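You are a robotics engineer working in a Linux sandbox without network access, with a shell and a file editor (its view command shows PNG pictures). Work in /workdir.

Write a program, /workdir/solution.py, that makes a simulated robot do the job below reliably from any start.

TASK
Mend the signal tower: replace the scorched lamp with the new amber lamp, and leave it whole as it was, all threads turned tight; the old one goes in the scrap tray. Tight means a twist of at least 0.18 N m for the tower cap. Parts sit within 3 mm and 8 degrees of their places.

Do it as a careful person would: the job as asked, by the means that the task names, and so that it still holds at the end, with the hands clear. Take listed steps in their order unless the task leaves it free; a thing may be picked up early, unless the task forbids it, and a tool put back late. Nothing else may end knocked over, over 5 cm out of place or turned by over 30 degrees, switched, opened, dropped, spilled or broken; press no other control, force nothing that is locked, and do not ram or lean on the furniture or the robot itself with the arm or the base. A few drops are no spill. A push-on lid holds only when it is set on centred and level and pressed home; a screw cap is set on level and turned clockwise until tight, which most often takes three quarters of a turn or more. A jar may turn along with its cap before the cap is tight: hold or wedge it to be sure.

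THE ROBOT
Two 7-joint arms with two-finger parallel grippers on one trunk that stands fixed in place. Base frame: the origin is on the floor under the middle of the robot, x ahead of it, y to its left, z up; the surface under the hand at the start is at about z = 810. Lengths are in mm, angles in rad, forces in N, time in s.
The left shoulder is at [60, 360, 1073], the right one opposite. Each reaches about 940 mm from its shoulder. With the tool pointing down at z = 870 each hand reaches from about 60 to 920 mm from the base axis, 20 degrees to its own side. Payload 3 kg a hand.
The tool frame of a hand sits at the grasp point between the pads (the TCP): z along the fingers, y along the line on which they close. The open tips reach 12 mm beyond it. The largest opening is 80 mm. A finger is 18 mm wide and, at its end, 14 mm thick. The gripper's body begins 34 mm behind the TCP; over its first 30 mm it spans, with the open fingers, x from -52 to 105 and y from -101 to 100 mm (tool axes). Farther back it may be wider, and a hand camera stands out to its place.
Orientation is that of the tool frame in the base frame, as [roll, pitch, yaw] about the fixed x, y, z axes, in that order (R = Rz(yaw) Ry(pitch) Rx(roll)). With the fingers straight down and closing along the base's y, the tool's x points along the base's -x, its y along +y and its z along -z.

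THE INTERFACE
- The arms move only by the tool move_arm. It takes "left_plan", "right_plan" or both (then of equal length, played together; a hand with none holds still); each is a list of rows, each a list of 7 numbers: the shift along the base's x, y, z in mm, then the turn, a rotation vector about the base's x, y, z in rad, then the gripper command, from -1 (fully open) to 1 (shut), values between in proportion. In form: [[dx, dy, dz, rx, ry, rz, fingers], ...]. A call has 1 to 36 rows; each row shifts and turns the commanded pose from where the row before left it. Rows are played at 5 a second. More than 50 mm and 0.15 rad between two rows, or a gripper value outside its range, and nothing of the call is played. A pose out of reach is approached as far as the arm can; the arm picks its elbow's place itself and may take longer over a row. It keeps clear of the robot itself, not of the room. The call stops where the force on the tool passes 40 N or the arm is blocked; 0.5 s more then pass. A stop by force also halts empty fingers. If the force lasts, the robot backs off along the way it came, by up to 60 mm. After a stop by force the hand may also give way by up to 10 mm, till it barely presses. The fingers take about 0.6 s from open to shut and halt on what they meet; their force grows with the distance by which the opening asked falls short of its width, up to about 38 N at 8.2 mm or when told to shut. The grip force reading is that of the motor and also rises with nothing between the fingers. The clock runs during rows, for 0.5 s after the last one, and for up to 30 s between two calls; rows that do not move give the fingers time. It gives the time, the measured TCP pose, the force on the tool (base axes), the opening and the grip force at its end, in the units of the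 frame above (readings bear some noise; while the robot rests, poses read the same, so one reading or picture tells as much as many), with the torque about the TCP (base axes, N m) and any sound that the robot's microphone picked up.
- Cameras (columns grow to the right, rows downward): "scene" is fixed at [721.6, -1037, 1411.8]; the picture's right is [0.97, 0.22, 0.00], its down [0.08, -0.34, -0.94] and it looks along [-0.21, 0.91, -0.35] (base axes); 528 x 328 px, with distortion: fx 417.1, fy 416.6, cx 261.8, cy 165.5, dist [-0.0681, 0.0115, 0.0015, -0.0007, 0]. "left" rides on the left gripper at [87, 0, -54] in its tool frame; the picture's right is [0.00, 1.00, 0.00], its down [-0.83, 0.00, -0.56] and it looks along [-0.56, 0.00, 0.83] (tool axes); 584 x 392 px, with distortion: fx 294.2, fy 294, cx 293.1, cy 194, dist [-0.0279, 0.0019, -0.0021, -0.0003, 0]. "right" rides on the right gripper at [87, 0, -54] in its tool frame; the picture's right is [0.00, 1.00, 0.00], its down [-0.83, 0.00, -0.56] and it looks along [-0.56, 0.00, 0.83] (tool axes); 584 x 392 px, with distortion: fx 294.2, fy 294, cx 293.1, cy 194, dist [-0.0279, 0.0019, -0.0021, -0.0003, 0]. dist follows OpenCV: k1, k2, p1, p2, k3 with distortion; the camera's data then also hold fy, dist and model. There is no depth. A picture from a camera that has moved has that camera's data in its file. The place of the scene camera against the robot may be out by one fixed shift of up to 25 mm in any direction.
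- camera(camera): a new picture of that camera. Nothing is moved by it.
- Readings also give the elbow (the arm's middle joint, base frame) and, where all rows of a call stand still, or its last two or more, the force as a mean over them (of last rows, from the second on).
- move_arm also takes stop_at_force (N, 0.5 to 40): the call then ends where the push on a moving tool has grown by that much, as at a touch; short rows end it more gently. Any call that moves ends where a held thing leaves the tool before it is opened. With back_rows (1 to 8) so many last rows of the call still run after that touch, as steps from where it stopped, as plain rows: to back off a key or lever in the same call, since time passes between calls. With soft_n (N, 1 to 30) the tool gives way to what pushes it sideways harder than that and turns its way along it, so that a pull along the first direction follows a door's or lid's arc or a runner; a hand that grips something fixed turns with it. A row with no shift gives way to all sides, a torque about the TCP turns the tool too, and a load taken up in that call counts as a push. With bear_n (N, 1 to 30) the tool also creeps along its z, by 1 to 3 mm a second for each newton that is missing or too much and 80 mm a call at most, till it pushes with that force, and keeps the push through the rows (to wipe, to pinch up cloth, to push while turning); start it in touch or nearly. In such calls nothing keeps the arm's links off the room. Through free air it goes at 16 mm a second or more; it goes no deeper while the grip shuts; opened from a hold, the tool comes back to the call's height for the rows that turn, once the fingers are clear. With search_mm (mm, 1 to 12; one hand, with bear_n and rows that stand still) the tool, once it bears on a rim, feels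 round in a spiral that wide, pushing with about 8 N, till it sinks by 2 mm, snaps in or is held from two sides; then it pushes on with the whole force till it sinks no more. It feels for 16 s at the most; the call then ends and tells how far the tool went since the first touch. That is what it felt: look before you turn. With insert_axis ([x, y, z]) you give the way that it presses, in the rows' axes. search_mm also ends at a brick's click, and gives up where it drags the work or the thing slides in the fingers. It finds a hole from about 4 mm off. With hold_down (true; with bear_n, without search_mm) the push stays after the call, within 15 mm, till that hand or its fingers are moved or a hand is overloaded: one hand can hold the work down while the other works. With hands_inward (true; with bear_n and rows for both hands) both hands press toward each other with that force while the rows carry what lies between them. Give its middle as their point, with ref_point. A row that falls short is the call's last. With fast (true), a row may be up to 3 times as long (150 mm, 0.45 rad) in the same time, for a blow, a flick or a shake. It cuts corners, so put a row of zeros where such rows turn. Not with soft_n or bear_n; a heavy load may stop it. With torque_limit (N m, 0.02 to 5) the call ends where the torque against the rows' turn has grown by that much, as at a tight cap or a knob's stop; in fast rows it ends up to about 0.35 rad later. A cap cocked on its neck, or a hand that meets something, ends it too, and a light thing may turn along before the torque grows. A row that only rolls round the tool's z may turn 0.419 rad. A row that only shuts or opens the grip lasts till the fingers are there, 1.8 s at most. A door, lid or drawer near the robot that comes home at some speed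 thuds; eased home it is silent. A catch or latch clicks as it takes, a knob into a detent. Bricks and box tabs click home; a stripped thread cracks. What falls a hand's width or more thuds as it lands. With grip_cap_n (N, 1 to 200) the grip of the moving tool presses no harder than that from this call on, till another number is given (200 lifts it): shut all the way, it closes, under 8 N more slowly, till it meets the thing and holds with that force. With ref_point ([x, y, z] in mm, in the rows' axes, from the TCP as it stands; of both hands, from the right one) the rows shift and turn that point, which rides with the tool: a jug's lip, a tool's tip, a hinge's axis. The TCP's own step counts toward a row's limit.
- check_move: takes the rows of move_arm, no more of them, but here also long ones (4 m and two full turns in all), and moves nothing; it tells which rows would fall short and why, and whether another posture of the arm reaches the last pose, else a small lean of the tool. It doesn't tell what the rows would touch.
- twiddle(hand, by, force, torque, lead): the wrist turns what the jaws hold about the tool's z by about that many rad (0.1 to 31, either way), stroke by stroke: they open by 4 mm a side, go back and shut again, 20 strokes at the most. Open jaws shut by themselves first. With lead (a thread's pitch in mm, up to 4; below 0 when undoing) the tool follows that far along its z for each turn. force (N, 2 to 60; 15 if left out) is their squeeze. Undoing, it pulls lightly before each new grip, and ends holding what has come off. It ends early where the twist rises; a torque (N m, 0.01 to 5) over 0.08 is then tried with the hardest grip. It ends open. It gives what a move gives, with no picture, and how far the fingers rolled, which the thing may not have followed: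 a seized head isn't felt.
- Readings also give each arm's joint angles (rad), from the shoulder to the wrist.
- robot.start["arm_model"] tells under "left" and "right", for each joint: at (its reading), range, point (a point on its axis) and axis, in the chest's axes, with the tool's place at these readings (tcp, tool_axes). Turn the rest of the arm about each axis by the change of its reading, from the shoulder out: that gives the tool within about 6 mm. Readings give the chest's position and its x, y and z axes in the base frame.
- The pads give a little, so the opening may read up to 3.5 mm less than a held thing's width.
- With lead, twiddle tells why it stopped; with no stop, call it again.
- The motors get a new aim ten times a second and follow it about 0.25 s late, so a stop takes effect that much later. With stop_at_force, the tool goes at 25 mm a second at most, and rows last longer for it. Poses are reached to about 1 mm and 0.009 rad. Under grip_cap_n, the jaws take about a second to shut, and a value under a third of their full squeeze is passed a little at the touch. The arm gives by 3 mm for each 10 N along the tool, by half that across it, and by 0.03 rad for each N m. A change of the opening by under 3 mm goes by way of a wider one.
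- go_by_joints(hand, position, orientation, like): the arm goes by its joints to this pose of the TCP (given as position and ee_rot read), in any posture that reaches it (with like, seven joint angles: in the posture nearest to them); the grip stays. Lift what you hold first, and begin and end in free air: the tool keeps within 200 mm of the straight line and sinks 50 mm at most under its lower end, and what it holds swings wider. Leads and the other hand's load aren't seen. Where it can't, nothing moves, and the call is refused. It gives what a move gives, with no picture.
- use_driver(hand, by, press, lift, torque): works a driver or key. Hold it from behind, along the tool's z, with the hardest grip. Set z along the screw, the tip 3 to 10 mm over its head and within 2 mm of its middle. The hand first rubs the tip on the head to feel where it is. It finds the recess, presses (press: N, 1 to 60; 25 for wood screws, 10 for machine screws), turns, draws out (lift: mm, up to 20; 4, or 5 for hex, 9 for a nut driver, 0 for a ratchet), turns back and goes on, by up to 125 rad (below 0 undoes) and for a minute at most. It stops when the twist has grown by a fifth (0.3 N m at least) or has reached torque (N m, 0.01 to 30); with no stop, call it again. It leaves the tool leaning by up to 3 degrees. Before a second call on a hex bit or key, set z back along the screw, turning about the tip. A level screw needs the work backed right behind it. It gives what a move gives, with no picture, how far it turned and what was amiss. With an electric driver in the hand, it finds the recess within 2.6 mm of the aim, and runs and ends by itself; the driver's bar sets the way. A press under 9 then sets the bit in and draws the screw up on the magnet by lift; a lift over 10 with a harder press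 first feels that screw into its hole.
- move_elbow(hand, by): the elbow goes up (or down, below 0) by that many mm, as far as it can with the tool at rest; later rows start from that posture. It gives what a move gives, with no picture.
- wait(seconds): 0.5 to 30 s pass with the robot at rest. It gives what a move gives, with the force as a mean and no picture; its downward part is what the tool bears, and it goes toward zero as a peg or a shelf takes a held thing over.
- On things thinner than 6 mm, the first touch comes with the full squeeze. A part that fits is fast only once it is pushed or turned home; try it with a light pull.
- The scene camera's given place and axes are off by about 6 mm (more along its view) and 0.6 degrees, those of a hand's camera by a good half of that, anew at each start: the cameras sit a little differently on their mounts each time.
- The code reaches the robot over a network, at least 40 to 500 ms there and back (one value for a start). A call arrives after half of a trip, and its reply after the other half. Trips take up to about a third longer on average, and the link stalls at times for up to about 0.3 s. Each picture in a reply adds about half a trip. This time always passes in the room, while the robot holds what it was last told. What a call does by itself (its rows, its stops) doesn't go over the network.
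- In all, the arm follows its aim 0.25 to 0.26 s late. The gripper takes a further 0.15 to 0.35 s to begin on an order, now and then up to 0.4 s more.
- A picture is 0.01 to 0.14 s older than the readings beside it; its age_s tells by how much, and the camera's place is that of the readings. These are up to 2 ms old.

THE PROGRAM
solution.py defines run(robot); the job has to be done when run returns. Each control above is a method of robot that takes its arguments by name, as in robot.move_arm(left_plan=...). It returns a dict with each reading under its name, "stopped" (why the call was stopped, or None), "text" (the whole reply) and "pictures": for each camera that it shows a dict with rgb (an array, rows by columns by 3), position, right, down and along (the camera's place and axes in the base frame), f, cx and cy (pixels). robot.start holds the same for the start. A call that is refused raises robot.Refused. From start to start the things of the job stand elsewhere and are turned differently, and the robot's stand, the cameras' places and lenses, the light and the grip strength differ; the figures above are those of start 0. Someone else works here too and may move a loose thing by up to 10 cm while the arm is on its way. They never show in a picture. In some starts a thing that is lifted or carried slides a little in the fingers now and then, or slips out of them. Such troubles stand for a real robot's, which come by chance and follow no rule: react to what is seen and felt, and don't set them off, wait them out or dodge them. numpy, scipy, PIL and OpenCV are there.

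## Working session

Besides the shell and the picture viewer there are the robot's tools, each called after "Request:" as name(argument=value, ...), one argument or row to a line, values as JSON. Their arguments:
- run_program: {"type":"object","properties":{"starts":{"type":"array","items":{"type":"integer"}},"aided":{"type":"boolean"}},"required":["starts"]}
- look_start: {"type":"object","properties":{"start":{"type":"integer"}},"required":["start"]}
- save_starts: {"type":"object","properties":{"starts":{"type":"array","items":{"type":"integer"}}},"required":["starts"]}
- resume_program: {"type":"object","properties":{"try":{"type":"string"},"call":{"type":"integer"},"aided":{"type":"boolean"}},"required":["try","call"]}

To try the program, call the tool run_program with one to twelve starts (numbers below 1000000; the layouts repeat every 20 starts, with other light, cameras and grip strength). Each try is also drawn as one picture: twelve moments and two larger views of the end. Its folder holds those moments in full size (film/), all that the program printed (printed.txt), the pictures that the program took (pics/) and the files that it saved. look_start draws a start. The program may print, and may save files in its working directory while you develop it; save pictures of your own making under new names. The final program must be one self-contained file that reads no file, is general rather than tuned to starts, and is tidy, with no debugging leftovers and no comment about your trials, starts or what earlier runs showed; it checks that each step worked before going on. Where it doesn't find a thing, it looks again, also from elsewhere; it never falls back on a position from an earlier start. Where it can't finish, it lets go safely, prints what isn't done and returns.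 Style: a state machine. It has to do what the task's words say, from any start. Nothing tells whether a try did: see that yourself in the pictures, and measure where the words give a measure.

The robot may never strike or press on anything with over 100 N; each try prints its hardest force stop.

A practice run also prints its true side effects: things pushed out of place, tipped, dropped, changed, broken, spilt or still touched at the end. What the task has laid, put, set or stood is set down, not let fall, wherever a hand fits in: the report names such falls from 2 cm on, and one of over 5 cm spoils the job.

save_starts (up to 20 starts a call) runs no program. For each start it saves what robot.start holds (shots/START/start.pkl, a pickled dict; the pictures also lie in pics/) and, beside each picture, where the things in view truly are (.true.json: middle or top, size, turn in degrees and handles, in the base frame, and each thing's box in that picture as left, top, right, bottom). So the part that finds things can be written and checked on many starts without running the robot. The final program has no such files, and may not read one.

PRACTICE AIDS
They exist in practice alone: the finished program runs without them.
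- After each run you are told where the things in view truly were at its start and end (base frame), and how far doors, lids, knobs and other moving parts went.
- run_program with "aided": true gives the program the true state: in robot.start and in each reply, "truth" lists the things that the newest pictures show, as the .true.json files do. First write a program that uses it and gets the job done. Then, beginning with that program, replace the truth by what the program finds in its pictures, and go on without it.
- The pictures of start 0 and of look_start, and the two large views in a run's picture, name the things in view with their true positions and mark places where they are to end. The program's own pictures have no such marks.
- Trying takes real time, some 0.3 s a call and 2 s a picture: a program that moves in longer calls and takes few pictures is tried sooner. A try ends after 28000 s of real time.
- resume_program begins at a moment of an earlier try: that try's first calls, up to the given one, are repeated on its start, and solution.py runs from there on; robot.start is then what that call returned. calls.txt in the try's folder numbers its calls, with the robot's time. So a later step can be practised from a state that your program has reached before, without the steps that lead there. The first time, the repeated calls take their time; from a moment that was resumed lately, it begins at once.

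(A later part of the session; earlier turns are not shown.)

```bash
cd /workdir; ls; ls dev src runs; wc -l src/*; cat dev/build.sh; cat src/00_head.py src/10_geom.py
```

```text
dev
pics
runs
shots
solution.py
src
start0
dev:
base.py
build.sh
camlib.py
crop.png
crop.py
desk.png
e1.py
e2.py
e3.py
e4.py
e5.py
e6.py
e7.py
f1.py
f2.py
fake.py
lib0.py
m.png
m_left0.png
m_left1.png
m_right0.png
m_right1.png
m_scene0.png
m_scene1.png
mont.py
off.py
p1.py
pp.sh
summ.py
t.py
t2.py
t3.py
t4.py
t5.py

runs:
002_start0
003_start0
004_start0
005_start0
006_start0
007_start0
008_start0
009_start0
010_start0
011_start0
012_start0
013_start0
013_start1
013_start2
013_start3
014_start1
014_start10
014_start11
014_start12
014_start13
014_start2
014_start4
014_start5
014_start6
014_start7
014_start8
014_start9

src:
00_head.py
10_geom.py
20_vision.py
30_find.py
40_room.py
50_body.py
60_plan.py
70_job.py
90_dev.py
   34 src/00_head.py
  129 src/10_geom.py
  235 src/20_vision.py
  273 src/30_find.py
  111 src/40_room.py
  125 src/50_body.py
  184 src/60_plan.py
  553 src/70_job.py
  179 src/90_dev.py
 1823 total
#!/bin/bash
cd /workdir
if [ "$1" = final ]; then cat src/[0-8]*.py > solution.py; else cat src/[0-9]*.py $1 > solution.py; fi
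python3 -m py_compile solution.py && rm -rf __pycache__
"""Mend the signal tower: swap the scorched lamp for the new amber one and screw the cap back on."""

import copy
from dataclasses import dataclass
from enum import Enum, auto
from itertools import combinations

import cv2
import numpy as np
from scipy import ndimage
from scipy.optimize import least_squares
from scipy.sparse.csgraph import dijkstra
from scipy.spatial.transform import Rotation

# Sizes of the things, in mm.
RADIUS = 25.0                # lamps and cap
LAMP_BODY = 38.0             # a lamp without its spigot: the pitch of the stack
SPIGOT_RADIUS, SPIGOT_HEIGHT = 15.0, 5.0
CAP_HEIGHT, CAP_RIM = 24.0, 21.8
LAMP_COUNT = 4
STACK_FOOT = 85.0            # the lowest lamp's foot above the desk
FOOT_RADIUS, FOOT_HEIGHT = 60.0, 15.0
ROD_RADIUS, ROD_TOP = 3.0, 253.5
THREAD_PITCH = 1.0
TRAY_HALF = np.array([65.0, 55.0])
TRAY_HEIGHT, TRAY_FLOOR = 30.0, 4.0
NOMINAL_DESK = 810.0
LOW_HEIGHT = 45.0            # flat clutter, such as a keyboard
UNKNOWN_HEIGHT = 360.0       # whatever is not seen to be bare desk or flat is taken to stand this high

JOINT_MARGIN = 0.1
HANDS = ("left", "right")


# ---------------------------------------------------------------- geometry

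UP = np.array([0.0, 0.0, 1.0])


def unit(v):
    v = np.asarray(v, float)
    return v / np.maximum(np.linalg.norm(v, axis=-1, keepdims=True), 1e-9)


def turn(rotvec):
    return Rotation.from_rotvec(rotvec).as_matrix()


def turn_between(a, b):
    """Rotation vector that takes orientation a to orientation b."""
    return Rotation.from_matrix(b @ np.swapaxes(a, -1, -2)).as_rotvec()


def square_to(axis):
    """Two unit vectors at right angles to the axis and to each other."""
    u = unit(np.cross(axis, [0.0, 1.0, 0.0] if abs(axis[1]) < 0.9 else [1.0, 0.0, 0.0]))
    return u, np.cross(axis, u)


def tool_frame(heading, tilt):
    """Tool with its jaws level and its camera toward `heading`, leaning away from it by `tilt` (degrees)."""
    h, t = np.broadcast_arrays(np.radians(heading), np.radians(tilt))
    x = np.stack([np.cos(t) * np.cos(h), np.cos(t) * np.sin(h), np.sin(t)], -1)
    z = np.stack([np.sin(t) * np.cos(h), np.sin(t) * np.sin(h), -np.cos(t)], -1)
    return np.stack([x, np.cross(z, x), z], -1)


def bar(a, b, radius):
    """A row of balls (x, y, z, radius) from a to b."""
    a, b = np.asarray(a, float), np.asarray(b, float)
    n = int(np.ceil(np.linalg.norm(b - a) / max(0.7 * radius, 7.0))) + 1
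    return np.column_stack([np.linspace(a, b, n), np.full(n, float(radius))])


def hand_balls(opening):
    """The gripper with its camera, as balls in the tool frame."""
    bars = [bar((0, -84, z), (0, 84, z), 21) for z in (-58, -86)]
    bars += [bar((x, -94, -44), (x, 94, -44), 8) for x in (-12, 12)]
    bars += [bar((-43, -6, z), (-43, 6, z), 11) for z in (-55, -67, -78)]
    bars += [bar((28, 0, -98), (80, 0, -74), 7), bar((89, -4, -68), (89, 4, -68), 19)]
    bars += [bar((0, -100, -112), (0, 100, -112), 12)]
    for side in (-1, 1):
        y = side * opening / 2
        bars += [bar((x, y + side * 7, 4), (x, y + side * 7, -4), 7) for x in (-3.5, 3.5)]
        bars += [bar((0, y + side * 11, -13), (0, y + side * 16, -30), 10)]
    return np.vstack(bars)


class Arm:
    """Kinematics of one arm for many postures at once, and the balls that cover its links."""

    def __init__(self, model, chest, chest_axes):
        axes = np.array(chest_axes, float)
        self.rest = np.array(model["at"])
        self.low, self.high = np.array(model["range"]).T
        self.points = np.array(model["point"]) @ axes + chest
        self.axes = unit(np.array(model["axis"]) @ axes)
        self.tcp = np.array(model["tcp"]) @ axes + chest
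        self.tool = Rotation.from_matrix((np.array(model["tool_axes"]) @ axes).T).as_matrix()
        self.shoulder = self.points[0]
        self.cross = np.array([np.cross(np.eye(3), a) for a in self.axes])
        outward = np.sign(self.shoulder[1])
        elbow, wrist, side = self.points[3], self.points[5], -outward * self.axes[5]
        fore = self.axes[4] * np.sign(self.axes[4] @ (wrist - elbow))
        y, z = outward * self.tool[:, 1], self.tool[:, 2]
        self.link_balls = {
            2: bar(self.shoulder, self.points[2], 62),
            3: np.vstack([bar(elbow - 55 * self.axes[3], elbow + 55 * self.axes[3], 60),
                          bar(elbow, wrist - 290 * fore, 60)]),
            4: np.vstack([bar(wrist - 290 * fore, wrist - 215 * fore + 10 * side, 58),
                          bar(wrist - 190 * fore + 40 * side, wrist - 130 * fore + 75 * side, 38),
                          bar(wrist - 130 * fore + 80 * side, wrist - 40 * fore + 88 * side, 36),
                          bar(wrist + 40 * side, wrist + 78 * side, 53)]),
            5: np.vstack([bar(wrist - 5 * side, wrist + 10 * side, 51),
                          bar(self.tcp - 250 * z, self.tcp - 190 * z, 47),
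                          bar(wrist, self.tcp - 215 * z, 46)]),
            6: np.vstack([bar(self.tcp - 170 * z, self.tcp - 135 * z, 46),
                          bar(self.tcp - 135 * z + 35 * y, self.tcp - 133 * z + 66 * y, 25)]),
        }

    def links(self, q):
        """Rotation and shift of each link from where it stands at the rest readings."""
        angle = np.atleast_2d(q) - self.rest
        rot, shift, out = np.eye(3), np.zeros(3), []
        for j, k in enumerate(self.cross):
            a = angle[:, j, None, None]
            step = np.eye(3) + np.sin(a) * k + (1 - np.cos(a)) * (k @ k)
            shift = shift + (rot @ (self.points[j] - step @ self.points[j])[..., None])[..., 0]
            rot = rot @ step
            out.append((rot, shift))
        return out

    def pose(self, q):
        rot, shift = self.links(q)[6]
        return rot @ self.tcp + shift, rot @ self.tool

    def solve(self, position, orientation, seed, rounds=40):
        """Postures near the seeds that reach the poses, and which of them do."""
        q = np.array(np.atleast_2d(seed), float)
        for i in range(rounds + 1):
            links = self.links(q)
            tcp = links[6][0] @ self.tcp + links[6][1]
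            miss = np.hstack([(position - tcp) / 300, turn_between(links[6][0] @ self.tool, orientation)])
            size = np.linalg.norm(miss, axis=1)
            if i == rounds or size.max() < 5e-4:
                return q, size < 3e-3
            axes = np.stack([r @ a for (r, _), a in zip(links, self.axes)], 1)
            points = np.stack([r @ p + s for (r, s), p in zip(links, self.points)], 1)
            jac = np.concatenate([np.cross(axes, tcp[:, None] - points) / 300, axes], 2)
            miss *= np.minimum(1, 0.5 / np.maximum(size, 1e-9))[:, None]
            normal = np.swapaxes(jac, 1, 2) @ jac + 2e-3 * np.eye(6)
            step = (jac @ np.linalg.solve(normal, miss[..., None]))[..., 0]
            q = np.clip(q + step, self.low + JOINT_MARGIN, self.high - JOINT_MARGIN)

    def balls(self, q, in_tool):
        """Centres and radii of the arm's balls and of `in_tool`, and which belong to the wrist or the hand."""
        links = self.links(q)
        groups = list(self.link_balls.items())
        groups.append((6, np.column_stack([in_tool[:, :3] @ self.tool.T + self.tcp, in_tool[:, 3]])))
        centres = [b[:, :3] @ np.swapaxes(links[j][0], 1, 2) + links[j][1][:, None] for j, b in groups]
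        radii = np.concatenate([b[:, 3] for _, b in groups])
        outer = np.concatenate([np.full(len(b), j >= 4) for j, b in groups])
        return np.concatenate(centres, 1), radii, outer
```

```bash
cd /workdir; cat src/20_vision.py src/30_find.py
```

```text
# ---------------------------------------------------------------- pictures

HUES = {"red": (0, 14), "amber": (33, 17), "green": (135, 35), "blue": (222, 22)}


class View:
    """A picture and its camera; `mount` corrects the given place (3 shifts, 3 turns, in camera axes)."""

    def __init__(self, picture, mount):
        self.rgb = np.asarray(picture["rgb"], np.uint8)
        self.given = np.array(picture["position"], float)
        axes = np.column_stack([picture["right"], picture["down"], picture["along"]])
        self.given_axes = Rotation.from_matrix(axes).as_matrix()
        self.focal = np.array([picture["f"], picture.get("fy", picture["f"])])
        self.centre = np.array([picture["cx"], picture["cy"]])
        self.dist = np.array(picture.get("dist", np.zeros(5)), float)
        self.mount = mount
        soft = cv2.GaussianBlur(self.rgb.astype(np.float32), (0, 0), 0.7)
        self.grey = soft.mean(2)
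        self.vivid = 2 * soft.max(2) - soft.min(2)
        self.hsv = cv2.cvtColor(soft, cv2.COLOR_RGB2HSV)
        self.hidden = np.zeros(self.grey.shape, np.uint8)

    @property
    def eye(self):
        return self.given + self.given_axes @ self.mount[:3]

    @property
    def axes(self):
        return self.given_axes @ turn(self.mount[3:])

    def project(self, points):
        """Pixels of points; those far outside the field of view land far outside the picture."""
        local = (points - self.eye) @ self.axes
        depth = np.maximum(local[..., 2], 1e-3)
        x, y = np.clip(local[..., 0] / depth, -1.8, 1.8), np.clip(local[..., 1] / depth, -1.3, 1.3)
        k1, k2, p1, p2, k3 = self.dist
        r = x * x + y * y
        gain = 1 + r * (k1 + r * (k2 + r * k3))
        bent = np.stack([x * gain + 2 * p1 * x * y + p2 * (r + 2 * x * x),
                         y * gain + 2 * p2 * x * y + p1 * (r + 2 * y * y)], -1)
        return bent * self.focal + self.centre

    def on_level(self, pixel, z):
        """Where the ray through a pixel meets the level z."""
        flat = (np.array(pixel, float) - self.centre) / self.focal
        x, y = cv2.undistortPoints(flat.reshape(1, 1, 2), np.eye(3), self.dist).ravel()
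        ray = self.axes @ [x, y, 1.0]
        return self.eye + ray * (z - self.eye[2]) / min(ray[2], -1e-3)

    @staticmethod
    def read(image, pixels):
        return ndimage.map_coordinates(image, [pixels[..., 1], pixels[..., 0]], np.float32, order=1, mode="nearest")

    def shows(self, pixels):
        rows, columns = self.grey.shape
        inside = (pixels > 2).all(-1) & (pixels[..., 0] < columns - 3) & (pixels[..., 1] < rows - 3)
        return inside & (self.read(self.hidden, pixels) == 0)

    def shows_whole(self, shape, foot, axis):
        """Whether a thing in this pose would be near, and nearly all in sight."""
        points, _, _, facing = shape.edges(foot[None], axis[None], self.eye)
        return np.linalg.norm(foot - self.eye) < 520 and self.shows(self.project(points[facing])).mean() > 0.8

    def cover(self, balls):
        """Mask of the pixels behind which the balls lie."""
        mask = np.zeros(self.grey.shape, np.uint8)
        angle = np.linspace(0, 2 * np.pi, 12, endpoint=False)[:, None]
        for *centre, radius in balls:
            sight = centre - self.eye
            reach = np.linalg.norm(sight)
            if reach > 1.3 * radius and sight @ self.axes[:, 2] > 0.35 * reach:
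                u, v = square_to(sight / reach)
                rim = centre + 1.04 * radius / np.sqrt(1 - (radius / reach) ** 2) * (np.cos(angle) * u + np.sin(angle) * v)
                cv2.fillConvexPoly(mask, np.round(self.project(rim)).astype(np.int32), 1)
        return mask

    def behind(self, balls):
        """The same view, with what the balls cover left out."""
        view = copy.copy(self)
        view.hidden = self.hidden | self.cover(balls)
        return view

    def coloured(self, colour=None):
        """Mask of the pixels with a lamp's colour (any strong colour if none is named)."""
        hue, saturation, value = np.moveaxis(self.hsv, 2, 0)
        mask = (saturation > 0.42) & (saturation * value > 28)
        if colour:
            middle, spread = HUES[colour]
            mask &= np.abs((hue - middle + 180) % 360 - 180) < spread
        return mask.astype(np.uint8)


# A ring edge: radius, height, the part of it that shows, and where its brighter side lies (outward, upward).
# "wall" shows where the wall faces the camera and "crest" there too, but only from below its height.
# From above its height "face" shows all round, "near" where the wall faces the camera, "far" elsewhere.
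LAMP_WALL = [(RADIUS, 5.2, "wall", (0, 1))]
LAMP_JOINT = [(RADIUS, LAMP_BODY - 0.4, "wall", (0, -1))]
LAMP_TOP = [(RADIUS, LAMP_BODY, "far", (-1, 0)),
            (RADIUS, LAMP_BODY, "crest", (0, -1)),
            (SPIGOT_RADIUS, LAMP_BODY, "near", (1, 0)),
            (SPIGOT_RADIUS, LAMP_BODY + SPIGOT_HEIGHT, "far", (1, 0)),
            (11.1, LAMP_BODY + SPIGOT_HEIGHT, "face", (-1, 0)),
            (7.9, LAMP_BODY + SPIGOT_HEIGHT, "face", (1, 0))]
CAP_WALL = [(RADIUS, 0.0, "wall", (0, 1))]
CAP_TOP = [(RADIUS, CAP_RIM, "face", (-1, 0)), (RADIUS, CAP_RIM, "crest", (0, -1))]


class Round:
    """The edges of a round thing: its rings, and the outline of its walls between pairs of heights.

    A grey thing may be the lighter or the darker side of any edge.
    """

    def __init__(self, rings, walls, grey=False):
        self.rings, self.walls, self.grey = rings, walls, grey

    def edges(self, foot, axis, eye):
        """Points, tangents, directions to the brighter side and visibility, for a batch of poses."""
        sight = eye - foot
        height = (sight * axis).sum(-1, keepdims=True)
        across = sight - height * axis
        reach = np.linalg.norm(across, axis=-1, keepdims=True)
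        toward, axis, foot = unit(across)[:, None], axis[:, None], foot[:, None]
        side = np.cross(axis, toward)
        found = []
        for radius, z, part, (outward, upward) in self.rings:
            angle = np.linspace(0, 2 * np.pi, 40 if radius > 20 else 20, endpoint=False)[:, None]
            radial = np.cos(angle) * toward + np.sin(angle) * side
            facing = reach * np.cos(angle.T) > radius
            above = height > z
            shown = {"wall": facing, "crest": facing & ~above, "face": above & (facing | True),
                     "near": above & facing, "far": above & ~facing}[part]
            found.append((foot + z * axis + radius * radial, np.cross(axis, radial),
                          outward * radial + upward * axis, shown))
        cos = np.minimum(RADIUS / np.maximum(reach, 1e-6), 1)[:, None]
        for low, high in self.walls:
            z = np.arange(low, high, 4.0)[:, None]
            for sign in (-1, 1):
                radial = cos * toward + sign * np.sqrt(1 - cos * cos) * side
                points = foot + z * axis + RADIUS * radial
                found.append((points, axis + 0 * points, -radial + 0 * points, (reach > 1.6 * RADIUS) & (z.T > 0)))
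        return [np.concatenate(column, 1) for column in zip(*found)]


def stack_shape(lamps, capped):
    """The edges of a stack of lamps, with heights counted from the lowest lamp's foot."""
    def raised(rings, level):
        return [(r, z + level * LAMP_BODY, part, bright) for r, z, part, bright in rings]

    rings = [ring for level in range(lamps) for ring in raised(LAMP_WALL, level)]
    rings += [ring for level in range(lamps - (not capped)) for ring in raised(LAMP_JOINT, level)]
    rings += raised(CAP_TOP, lamps) if capped else raised(LAMP_TOP, lamps - 1)
    return Round(rings, [(level * LAMP_BODY + 8, (level + 1) * LAMP_BODY - 2) for level in range(lamps)])


LAMP = stack_shape(1, False)
CAP_FACE = Round(CAP_TOP, [])
CAP = Round(CAP_WALL + CAP_TOP, [(2, CAP_RIM)], grey=True)


class Tray:
    """The outline of the tray; its axis is the direction of the long sides."""

    grey = False

    @staticmethod
    def edges(foot, axis, eye):
        across = np.cross(UP, axis)[:, None]
        foot, axis, found = foot[:, None], axis[:, None], []
        for out, along, (depth, length) in ((axis, across, TRAY_HALF), (across, axis, TRAY_HALF[::-1])):
            for outward in (-out, out):
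                facing = ((eye - foot) * outward).sum(-1, keepdims=True) > depth
                points = foot + depth * outward + np.linspace(10 - length, length - 10, 20)[:, None] * along
                found.append((points + ~facing * TRAY_HEIGHT * UP, along + 0 * points, 0 * points - outward,
                              np.ones(points.shape[:2], bool)))
        return [np.concatenate(column, 1) for column in zip(*found)]


def edge_pixels(view, shape, foot, axis):
    """Pixels of a shape's edges, their normals toward the brighter side, and which of them show."""
    points, along, bright, shown = shape.edges(np.atleast_2d(foot), np.atleast_2d(axis), view.eye)
    pixels = view.project(points)
    normal = unit(view.project(points + 0.2 * along) - pixels)[..., ::-1] * [1, -1]
    normal *= np.sign(((view.project(points + 0.2 * bright) - pixels) * normal).sum(-1, keepdims=True))
    return pixels, normal, shown & view.shows(pixels)


def edge_support(view, shape, foot, axis, step=1.5):
    """For a batch of poses: the share of the edges that the picture bears out, and how many show."""
    pixels, normal, shown = edge_pixels(view, shape, foot, axis)
    dark, bright = view.read(view.vivid, pixels - step * normal), view.read(view.vivid, pixels + step * normal)
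    contrast = (bright - dark) / (bright + dark + 30)
    contrast = np.clip(np.abs(contrast) / 0.06 if shape.grey else contrast / 0.15, -0.5, 1)
    return (contrast * shown).sum(1) / np.maximum(shown.sum(1), 12), shown.sum(1)


def trace_edges(view, shape, foot, axis, reach):
    """Seek each edge along its normal: pixels found, normals, which were found, and how many were sought."""
    pixels, normal, shown = (a[0] for a in edge_pixels(view, shape, foot, axis))
    offsets = np.arange(-reach - 1, reach + 1.01, 0.5)
    profile = view.read(view.vivid, pixels[:, None] + offsets[:, None] * normal[:, None])
    rise = profile[:, 2:] - profile[:, :-2]
    rise = np.abs(rise) if shape.grey else rise
    offsets = offsets[1:-1]
    peak = (rise[:, 1:-1] >= rise[:, :-2]) & (rise[:, 1:-1] > rise[:, 2:])
    worth = np.where(peak, rise[:, 1:-1], 0) * np.exp(-0.5 * (offsets[1:-1] / (0.8 * reach)) ** 2)
    best, rows = worth.argmax(1) + 1, np.arange(len(pixels))
    before, top, after = rise[rows, best - 1], rise[rows, best], rise[rows, best + 1]
    shift = offsets[best] + 0.25 * (before - after) / np.minimum(before - 2 * top + after, -1e-6)
    found = shown & (worth.max(1) > 0) & (top > 2.5 + 0.02 * profile.mean(1))
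    return pixels + shift[:, None] * normal, normal, found, shown.sum()


def fit_edges(views, shape, place, start, spread, reaches=(6, 4, 2.5, 2)):
    """Fit the numbers that `place` turns into (foot, axis); `spread` is how far each may stray from zero.

    Returns them with the share of the visible edges that are then found where they should be.
    """
    def misses(x):
        foot, axis = place(x)
        out = []
        for view, (pixels, normal, found, _) in zip(views, traces):
            points = shape.edges(foot[None], axis[None], view.eye)[0][0]
            out.append(((view.project(points) - pixels) * normal).sum(1)[found])
        return np.concatenate(out)

    x, spread = np.array(start, float), np.array(spread, float)
    for reach in reaches:
        traces = [trace_edges(view, shape, *place(x), reach) for view in views]
        x = least_squares(lambda v: np.concatenate([misses(v), 0.3 * v / spread]), x, x_scale=spread,
                          loss="cauchy", f_scale=0.25 * reach, max_nfev=15).x
    return x, (np.abs(misses(x)) < 1.3).sum() / max(sum(trace[3] for trace in traces), 36)


# ---------------------------------------------------------------- finding things

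MOUNT_ERROR = np.array([3.0, 3.0, 4.0, 0.005, 0.005, 0.005])
CELL = 4.0
GRID = np.stack(np.meshgrid(np.arange(100, 1100, CELL), np.arange(-800, 800, CELL), indexing="ij"), -1)


def overhead(view, image, z):
    """An image redrawn on the grid at the level z, and the cells that it shows."""
    pixels = view.project(np.dstack([GRID, np.full(GRID.shape[:2], z)]))
    return view.read(image, pixels), view.shows(pixels)


def at_cells(values, xy):
    """Values of the grid at these places."""
    cells = np.moveaxis((xy - GRID[0, 0]) / CELL, -1, 0)
    return ndimage.map_coordinates(values, cells, order=1, mode="nearest")


def peaks(score, least, count):
    """Cells of the highest local maxima."""
    score, found = score.copy(), []
    while len(found) < count and score.max() > least:
        cell = np.unravel_index(score.argmax(), score.shape)
        found.append(cell)
        score[np.linalg.norm(GRID - GRID[cell], axis=-1) < 30] = least
    return found


def best_nearby(views, shape, foot, axes, reach, step):
    """Of the poses on a level grid round `foot`, with any of the axes, the one that the views bear out best."""
    offsets = np.arange(-reach, reach + step / 2, step)
    shifts = np.stack(np.meshgrid(offsets, offsets, [0.0]), -1).reshape(-1, 3)
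    feet, axes = np.repeat(foot + shifts, len(axes), 0), np.tile(axes, (len(shifts), 1))
    best = sum(edge_support(view, shape, feet, axes, 2.0)[0] for view in views).argmax()
    return feet[best], axes[best]


def fit_standing(views, shape, foot, spread):
    """Foot of an upright thing near the given one, and the share of its edges found."""
    shift, share = fit_edges(views, shape, lambda x: (foot + x, UP), np.zeros(3), spread)
    return foot + shift, share


def wall_points(foot, axis, eye):
    """Points on the side of a lamp that faces the eye."""
    toward = unit(np.cross(axis, np.cross(eye - foot, axis)))
    angle, z = (a.reshape(-1, 1) for a in np.meshgrid(np.linspace(-1, 1, 13), np.linspace(11, 32, 6)))
    return foot + z * axis + RADIUS * (np.cos(angle) * toward + np.sin(angle) * np.cross(axis, toward))


def read_lamp(views, foot):
    """Colour of the lamp that stands here (None if there is none) and the share of its side that is burnt dark."""
    shares, dark = {colour: [] for colour in HUES}, []
    for view in views:
        pixels = view.project(wall_points(foot, UP, view.eye))
        pixels = pixels[view.shows(pixels)]
        if len(pixels) > 30:
            for colour in HUES:
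                shares[colour].append(view.read(view.coloured(colour), pixels).mean())
            value = view.read(view.hsv[..., 2], pixels)
            dark.append((value < 0.5 * np.percentile(value, 80)).mean())
    if not dark:
        return None, 0.0
    colour = max(shares, key=lambda name: np.mean(shares[name]))
    return colour if np.mean(shares[colour]) > 0.3 else None, np.mean(dark)


def find_tower(views):
    """Foot of the stack of lamps: where a column of strong colours stands in all the views."""
    score = 0
    for view in views:
        mask = view.coloured()
        for z in NOMINAL_DESK + STACK_FOOT + np.linspace(12, LAMP_COUNT * LAMP_BODY - 12, 8):
            coloured, shown = overhead(view, mask, z)
            score = score + shown * (coloured - 0.4)
    for cell in peaks(ndimage.gaussian_filter(score, 2.5), 2.5, 4):
        foot, shape = np.append(GRID[cell], NOMINAL_DESK + STACK_FOOT), stack_shape(LAMP_COUNT, True)
        for view in views:
            near = fit_standing([view], shape, best_nearby([view], shape, foot, [UP], 24, 3)[0], [5, 5, 1])
            colours = {read_lamp([view], near[0] + level * LAMP_BODY * UP)[0] for level in range(LAMP_COUNT)}
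            if near[1] > 0.5 and len(colours - {None}) >= LAMP_COUNT - 1:
                return near[0]
    return None


def calibrate(views, mounts, foot):
    """Foot of the whole tower, or None. The cameras' mounts are corrected (in place) so that the views agree on it."""
    shape, height, seen = stack_shape(LAMP_COUNT, True), 3 * LAMP_BODY, []
    for view in views:
        near = best_nearby([view], shape, foot, [UP], 18, 2)[0]

        def place(x):
            axis = unit([x[3], x[4], 1])
            return near + x[:3] + height * (UP - axis), axis

        x, share = fit_edges([view], shape, place, np.zeros(5), [5, 5, 5, 0.01, 0.01], (9, 6, 4, 2.5, 2))
        if share > 0.65:
            seen.append((view, (near + x[:3] + height * UP - view.eye) @ view.axes, place(x)[1] @ view.axes))
    if len(seen) < len(views) - 1:
        return None

    def misses(x):
        for mount, values in zip(mounts, x[3:].reshape(-1, 6)):
            mount[:] = values
        out = [mount / MOUNT_ERROR for mount in mounts]
        for view, point, axis in seen:
            out += [(view.eye + view.axes @ point - height * UP - x[:3]) / 0.8, (view.axes @ axis - UP) / 0.004]
        return np.concatenate(out)

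    x = least_squares(misses, np.concatenate([foot, *mounts]), x_scale="jac").x
    return x[:3] if np.abs(misses(x)).max() < 6 else None


def bare_desk(views, tower, desk, least):
    """Cells that at least so many views show as the plain surface on which the tower stands."""
    votes = np.zeros(GRID.shape[:2], int)
    round_tower = np.abs(np.linalg.norm(GRID - tower[:2], axis=-1) - FOOT_RADIUS - 45) < 35
    for view in views:
        tone, shown = overhead(view, np.log(view.grey + 10), desk)
        shown &= overhead(view, view.coloured(), desk)[0] == 0
        plain = shown & (ndimage.gaussian_gradient_magnitude(tone, 0.8) < 0.05)
        if (plain & round_tower).sum() > 300:
            usual = np.median(tone[plain & round_tower])
            plain = ndimage.binary_opening(plain & (tone > usual - 0.72) & (tone < usual + 0.5), iterations=2)
            labels, count = ndimage.label(plain)
            votes += (np.bincount(labels[plain & round_tower], minlength=count + 1) > 40)[labels]
    return votes >= least


def low_clutter(views, desk):
    """Cells whose pattern is the same in the views from all sides when they are redrawn at a low level."""
    def local(values):
        return ndimage.gaussian_filter(values, 3.0)

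    best = np.zeros(GRID.shape[:2])
    for z in desk + np.arange(0, LOW_HEIGHT - 10, 3.0):
        patterns = []
        for view in views:
            tone, shown = overhead(view, cv2.GaussianBlur(np.log(view.grey + 10), (0, 0), 1.0), z)
            detail = (tone - ndimage.gaussian_filter(tone, 1.5)) * shown
            patterns.append((view.eye, detail / np.sqrt(local(detail ** 2) + 0.015 ** 2), shown))
        likeness, pairs = 0, 0
        for (eye_a, a, shown_a), (eye_b, b, shown_b) in combinations(patterns, 2):
            if np.linalg.norm(eye_a - eye_b) > 70:
                likeness, pairs = likeness + local(a * b), pairs + local(1.0 * (shown_a & shown_b))
        best = np.maximum(best, likeness / (pairs + 0.5))
    return best


def light_patches(view, z, inner, outer, where=True):
    """Places among the cells `where` that are lighter at the inner radius than at the outer, nearly all round."""
    tone, shown = overhead(view, np.log(view.vivid + 15), z)
    steps = []
    for angle in np.radians(np.arange(0, 360, 22.5)):
        near, far = (np.round(r / CELL * np.array([np.cos(angle), np.sin(angle)])).astype(int) for r in (inner, outer))
        steps.append((np.roll(tone, near, (0, 1)) - np.roll(tone, far, (0, 1))) * np.roll(shown, far, (0, 1)))
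    score = np.sort(np.minimum(steps, 0.4), 0)[:8].mean(0)
    return [GRID[cell] for cell in peaks(score * (shown & where), 0.03, 4)]


def fit_tray(view, foot, axis):
    """Foot and long axis of the tray near the given ones, or None if it isn't there."""
    def place(x):
        return foot + [x[0], x[1], 0], turn(x[2] * UP) @ axis

    found = place(fit_edges([view], Tray, place, np.zeros(3), [10, 10, 0.2])[0])
    support, shown = edge_support(view, Tray, *found, 2.0)
    return found if support[0] > 0.85 and shown[0] > 55 else None


def find_tray(view, desk):
    """Foot and long axis of the tray, or None."""
    axes = [turn(angle * UP)[:, 0] for angle in np.radians(np.arange(0, 180, 7.5))]
    for xy in light_patches(view, desk + TRAY_HEIGHT / 2, 36, 100):
        found = fit_tray(view, *best_nearby([view], Tray, np.append(xy, desk), axes, 16, 4))
        if found:
            return found
    return None


@dataclass(eq=False)
class Part:
    """A lamp or the cap (which has no colour). Its foot is None while its place is unknown or a hand holds it."""

    name: str
    colour: str = None
    foot: np.ndarray = None
    axis: np.ndarray = None
    burnt: bool = False

    @property
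    def height(self):
        return LAMP_BODY + SPIGOT_HEIGHT if self.colour else CAP_HEIGHT

    @property
    def waist(self):
        """Height above the foot at which it is gripped."""
        return 27.0 if self.colour else 16.0

    def shape(self, at_rest=True):
        return LAMP if self.colour else CAP_FACE if at_rest else CAP

    @property
    def middle(self):
        return self.foot + self.height / 2 * self.axis

    def balls(self, foot, axis):
        return np.append(foot + self.height / 2 * axis, np.hypot(RADIUS, self.height / 2))[None]

    def has_colour_at(self, view, foot, axis):
        """Whether the picture has this part's colour (for the cap: none) where it would be in this pose."""
        z, angle = (a.reshape(-1, 1) for a in np.meshgrid([0.3, 0.5, 0.7], np.linspace(0, 2 * np.pi, 12)))
        u, v = square_to(axis)
        body = foot + z * self.height * axis + 0.8 * RADIUS * (np.cos(angle) * u + np.sin(angle) * v)
        coloured = view.read(view.coloured(self.colour), view.project(body)).mean()
        return coloured > 0.12 if self.colour else coloured < 0.1


def fit_part(view, part, foot, axis):
    """Pose of a part at rest near the given one, and the share of its edges found there."""
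    lying = abs(axis[2]) < 0.5

    def place(x):
        swung = turn(lying * x[3] * UP) @ axis
        return foot + x[:3] + part.height / 2 * (axis - swung), swung

    x, share = fit_edges([view], part.shape(), place, np.zeros(4), [5, 5, 0.02, 0.2])
    return (*place(x), share * part.has_colour_at(view, *place(x)))


def find_part(view, part, desk, where):
    """Pose of a part that stands or lies on these cells of the desk, or None."""
    if part.colour:
        coloured, shown = overhead(view, view.coloured(part.colour), desk + RADIUS)
        places = [GRID[cell] for cell in peaks(ndimage.gaussian_filter(1.0 * coloured * shown * where, 15 / CELL), 0.15, 3)]
    else:
        places = light_patches(view, desk + CAP_RIM, RADIUS - 6, RADIUS + 6, where)
    for xy in places:
        *pose, share = fit_part(view, part, *best_nearby([view], part.shape(), np.append(xy, desk), [UP], 21, 1.5))
        if share > 0.7:
            return pose
    return None


def fit_stack(view, stack, foot):
    """Foot of a stack of these parts near the given one, and the share of its edges found."""
    lamps = sum(bool(part.colour) for part in stack)
    foot, share = fit_standing([view], stack_shape(lamps, lamps < len(stack)), foot, [5, 5, 0.01])
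    return foot, share * stack[-1].has_colour_at(view, foot + (len(stack) - 1) * LAMP_BODY * UP, UP)


def fit_held(view, part, tool, foot, axis):
    """Foot and axis in the tool frame of a part that may have slid or turned between the pads, and the share of its edges found."""
    position, orientation = tool

    def in_tool(x):
        turned = turn(x[..., 3:] * [0, 1, 0]) @ axis
        return foot + part.waist * (axis - turned) + x[..., :3], turned

    def place(x):
        shifted, turned = in_tool(x)
        return position + shifted @ orientation.T, turned @ orientation.T

    slides, turns = np.arange(-12, 12.1, 1.5), np.radians(np.arange(-18, 19, 6))
    trials = np.stack(np.meshgrid(slides, [0.0], slides, turns), -1).reshape(-1, 4)
    support = edge_support(view, part.shape(False), *place(trials), 2.5)[0]
    start = trials[(support - np.linalg.norm(trials * [0.008, 0, 0.008, 0.4], axis=1)).argmax()]
    x, share = fit_edges([view], part.shape(False), lambda step: place(start + step), np.zeros(4),
                         [1, 0.3, 1, 0.003], (5, 3, 2))
    return (*in_tool((start + x) * [1, 0, 1, 1]), share)
```

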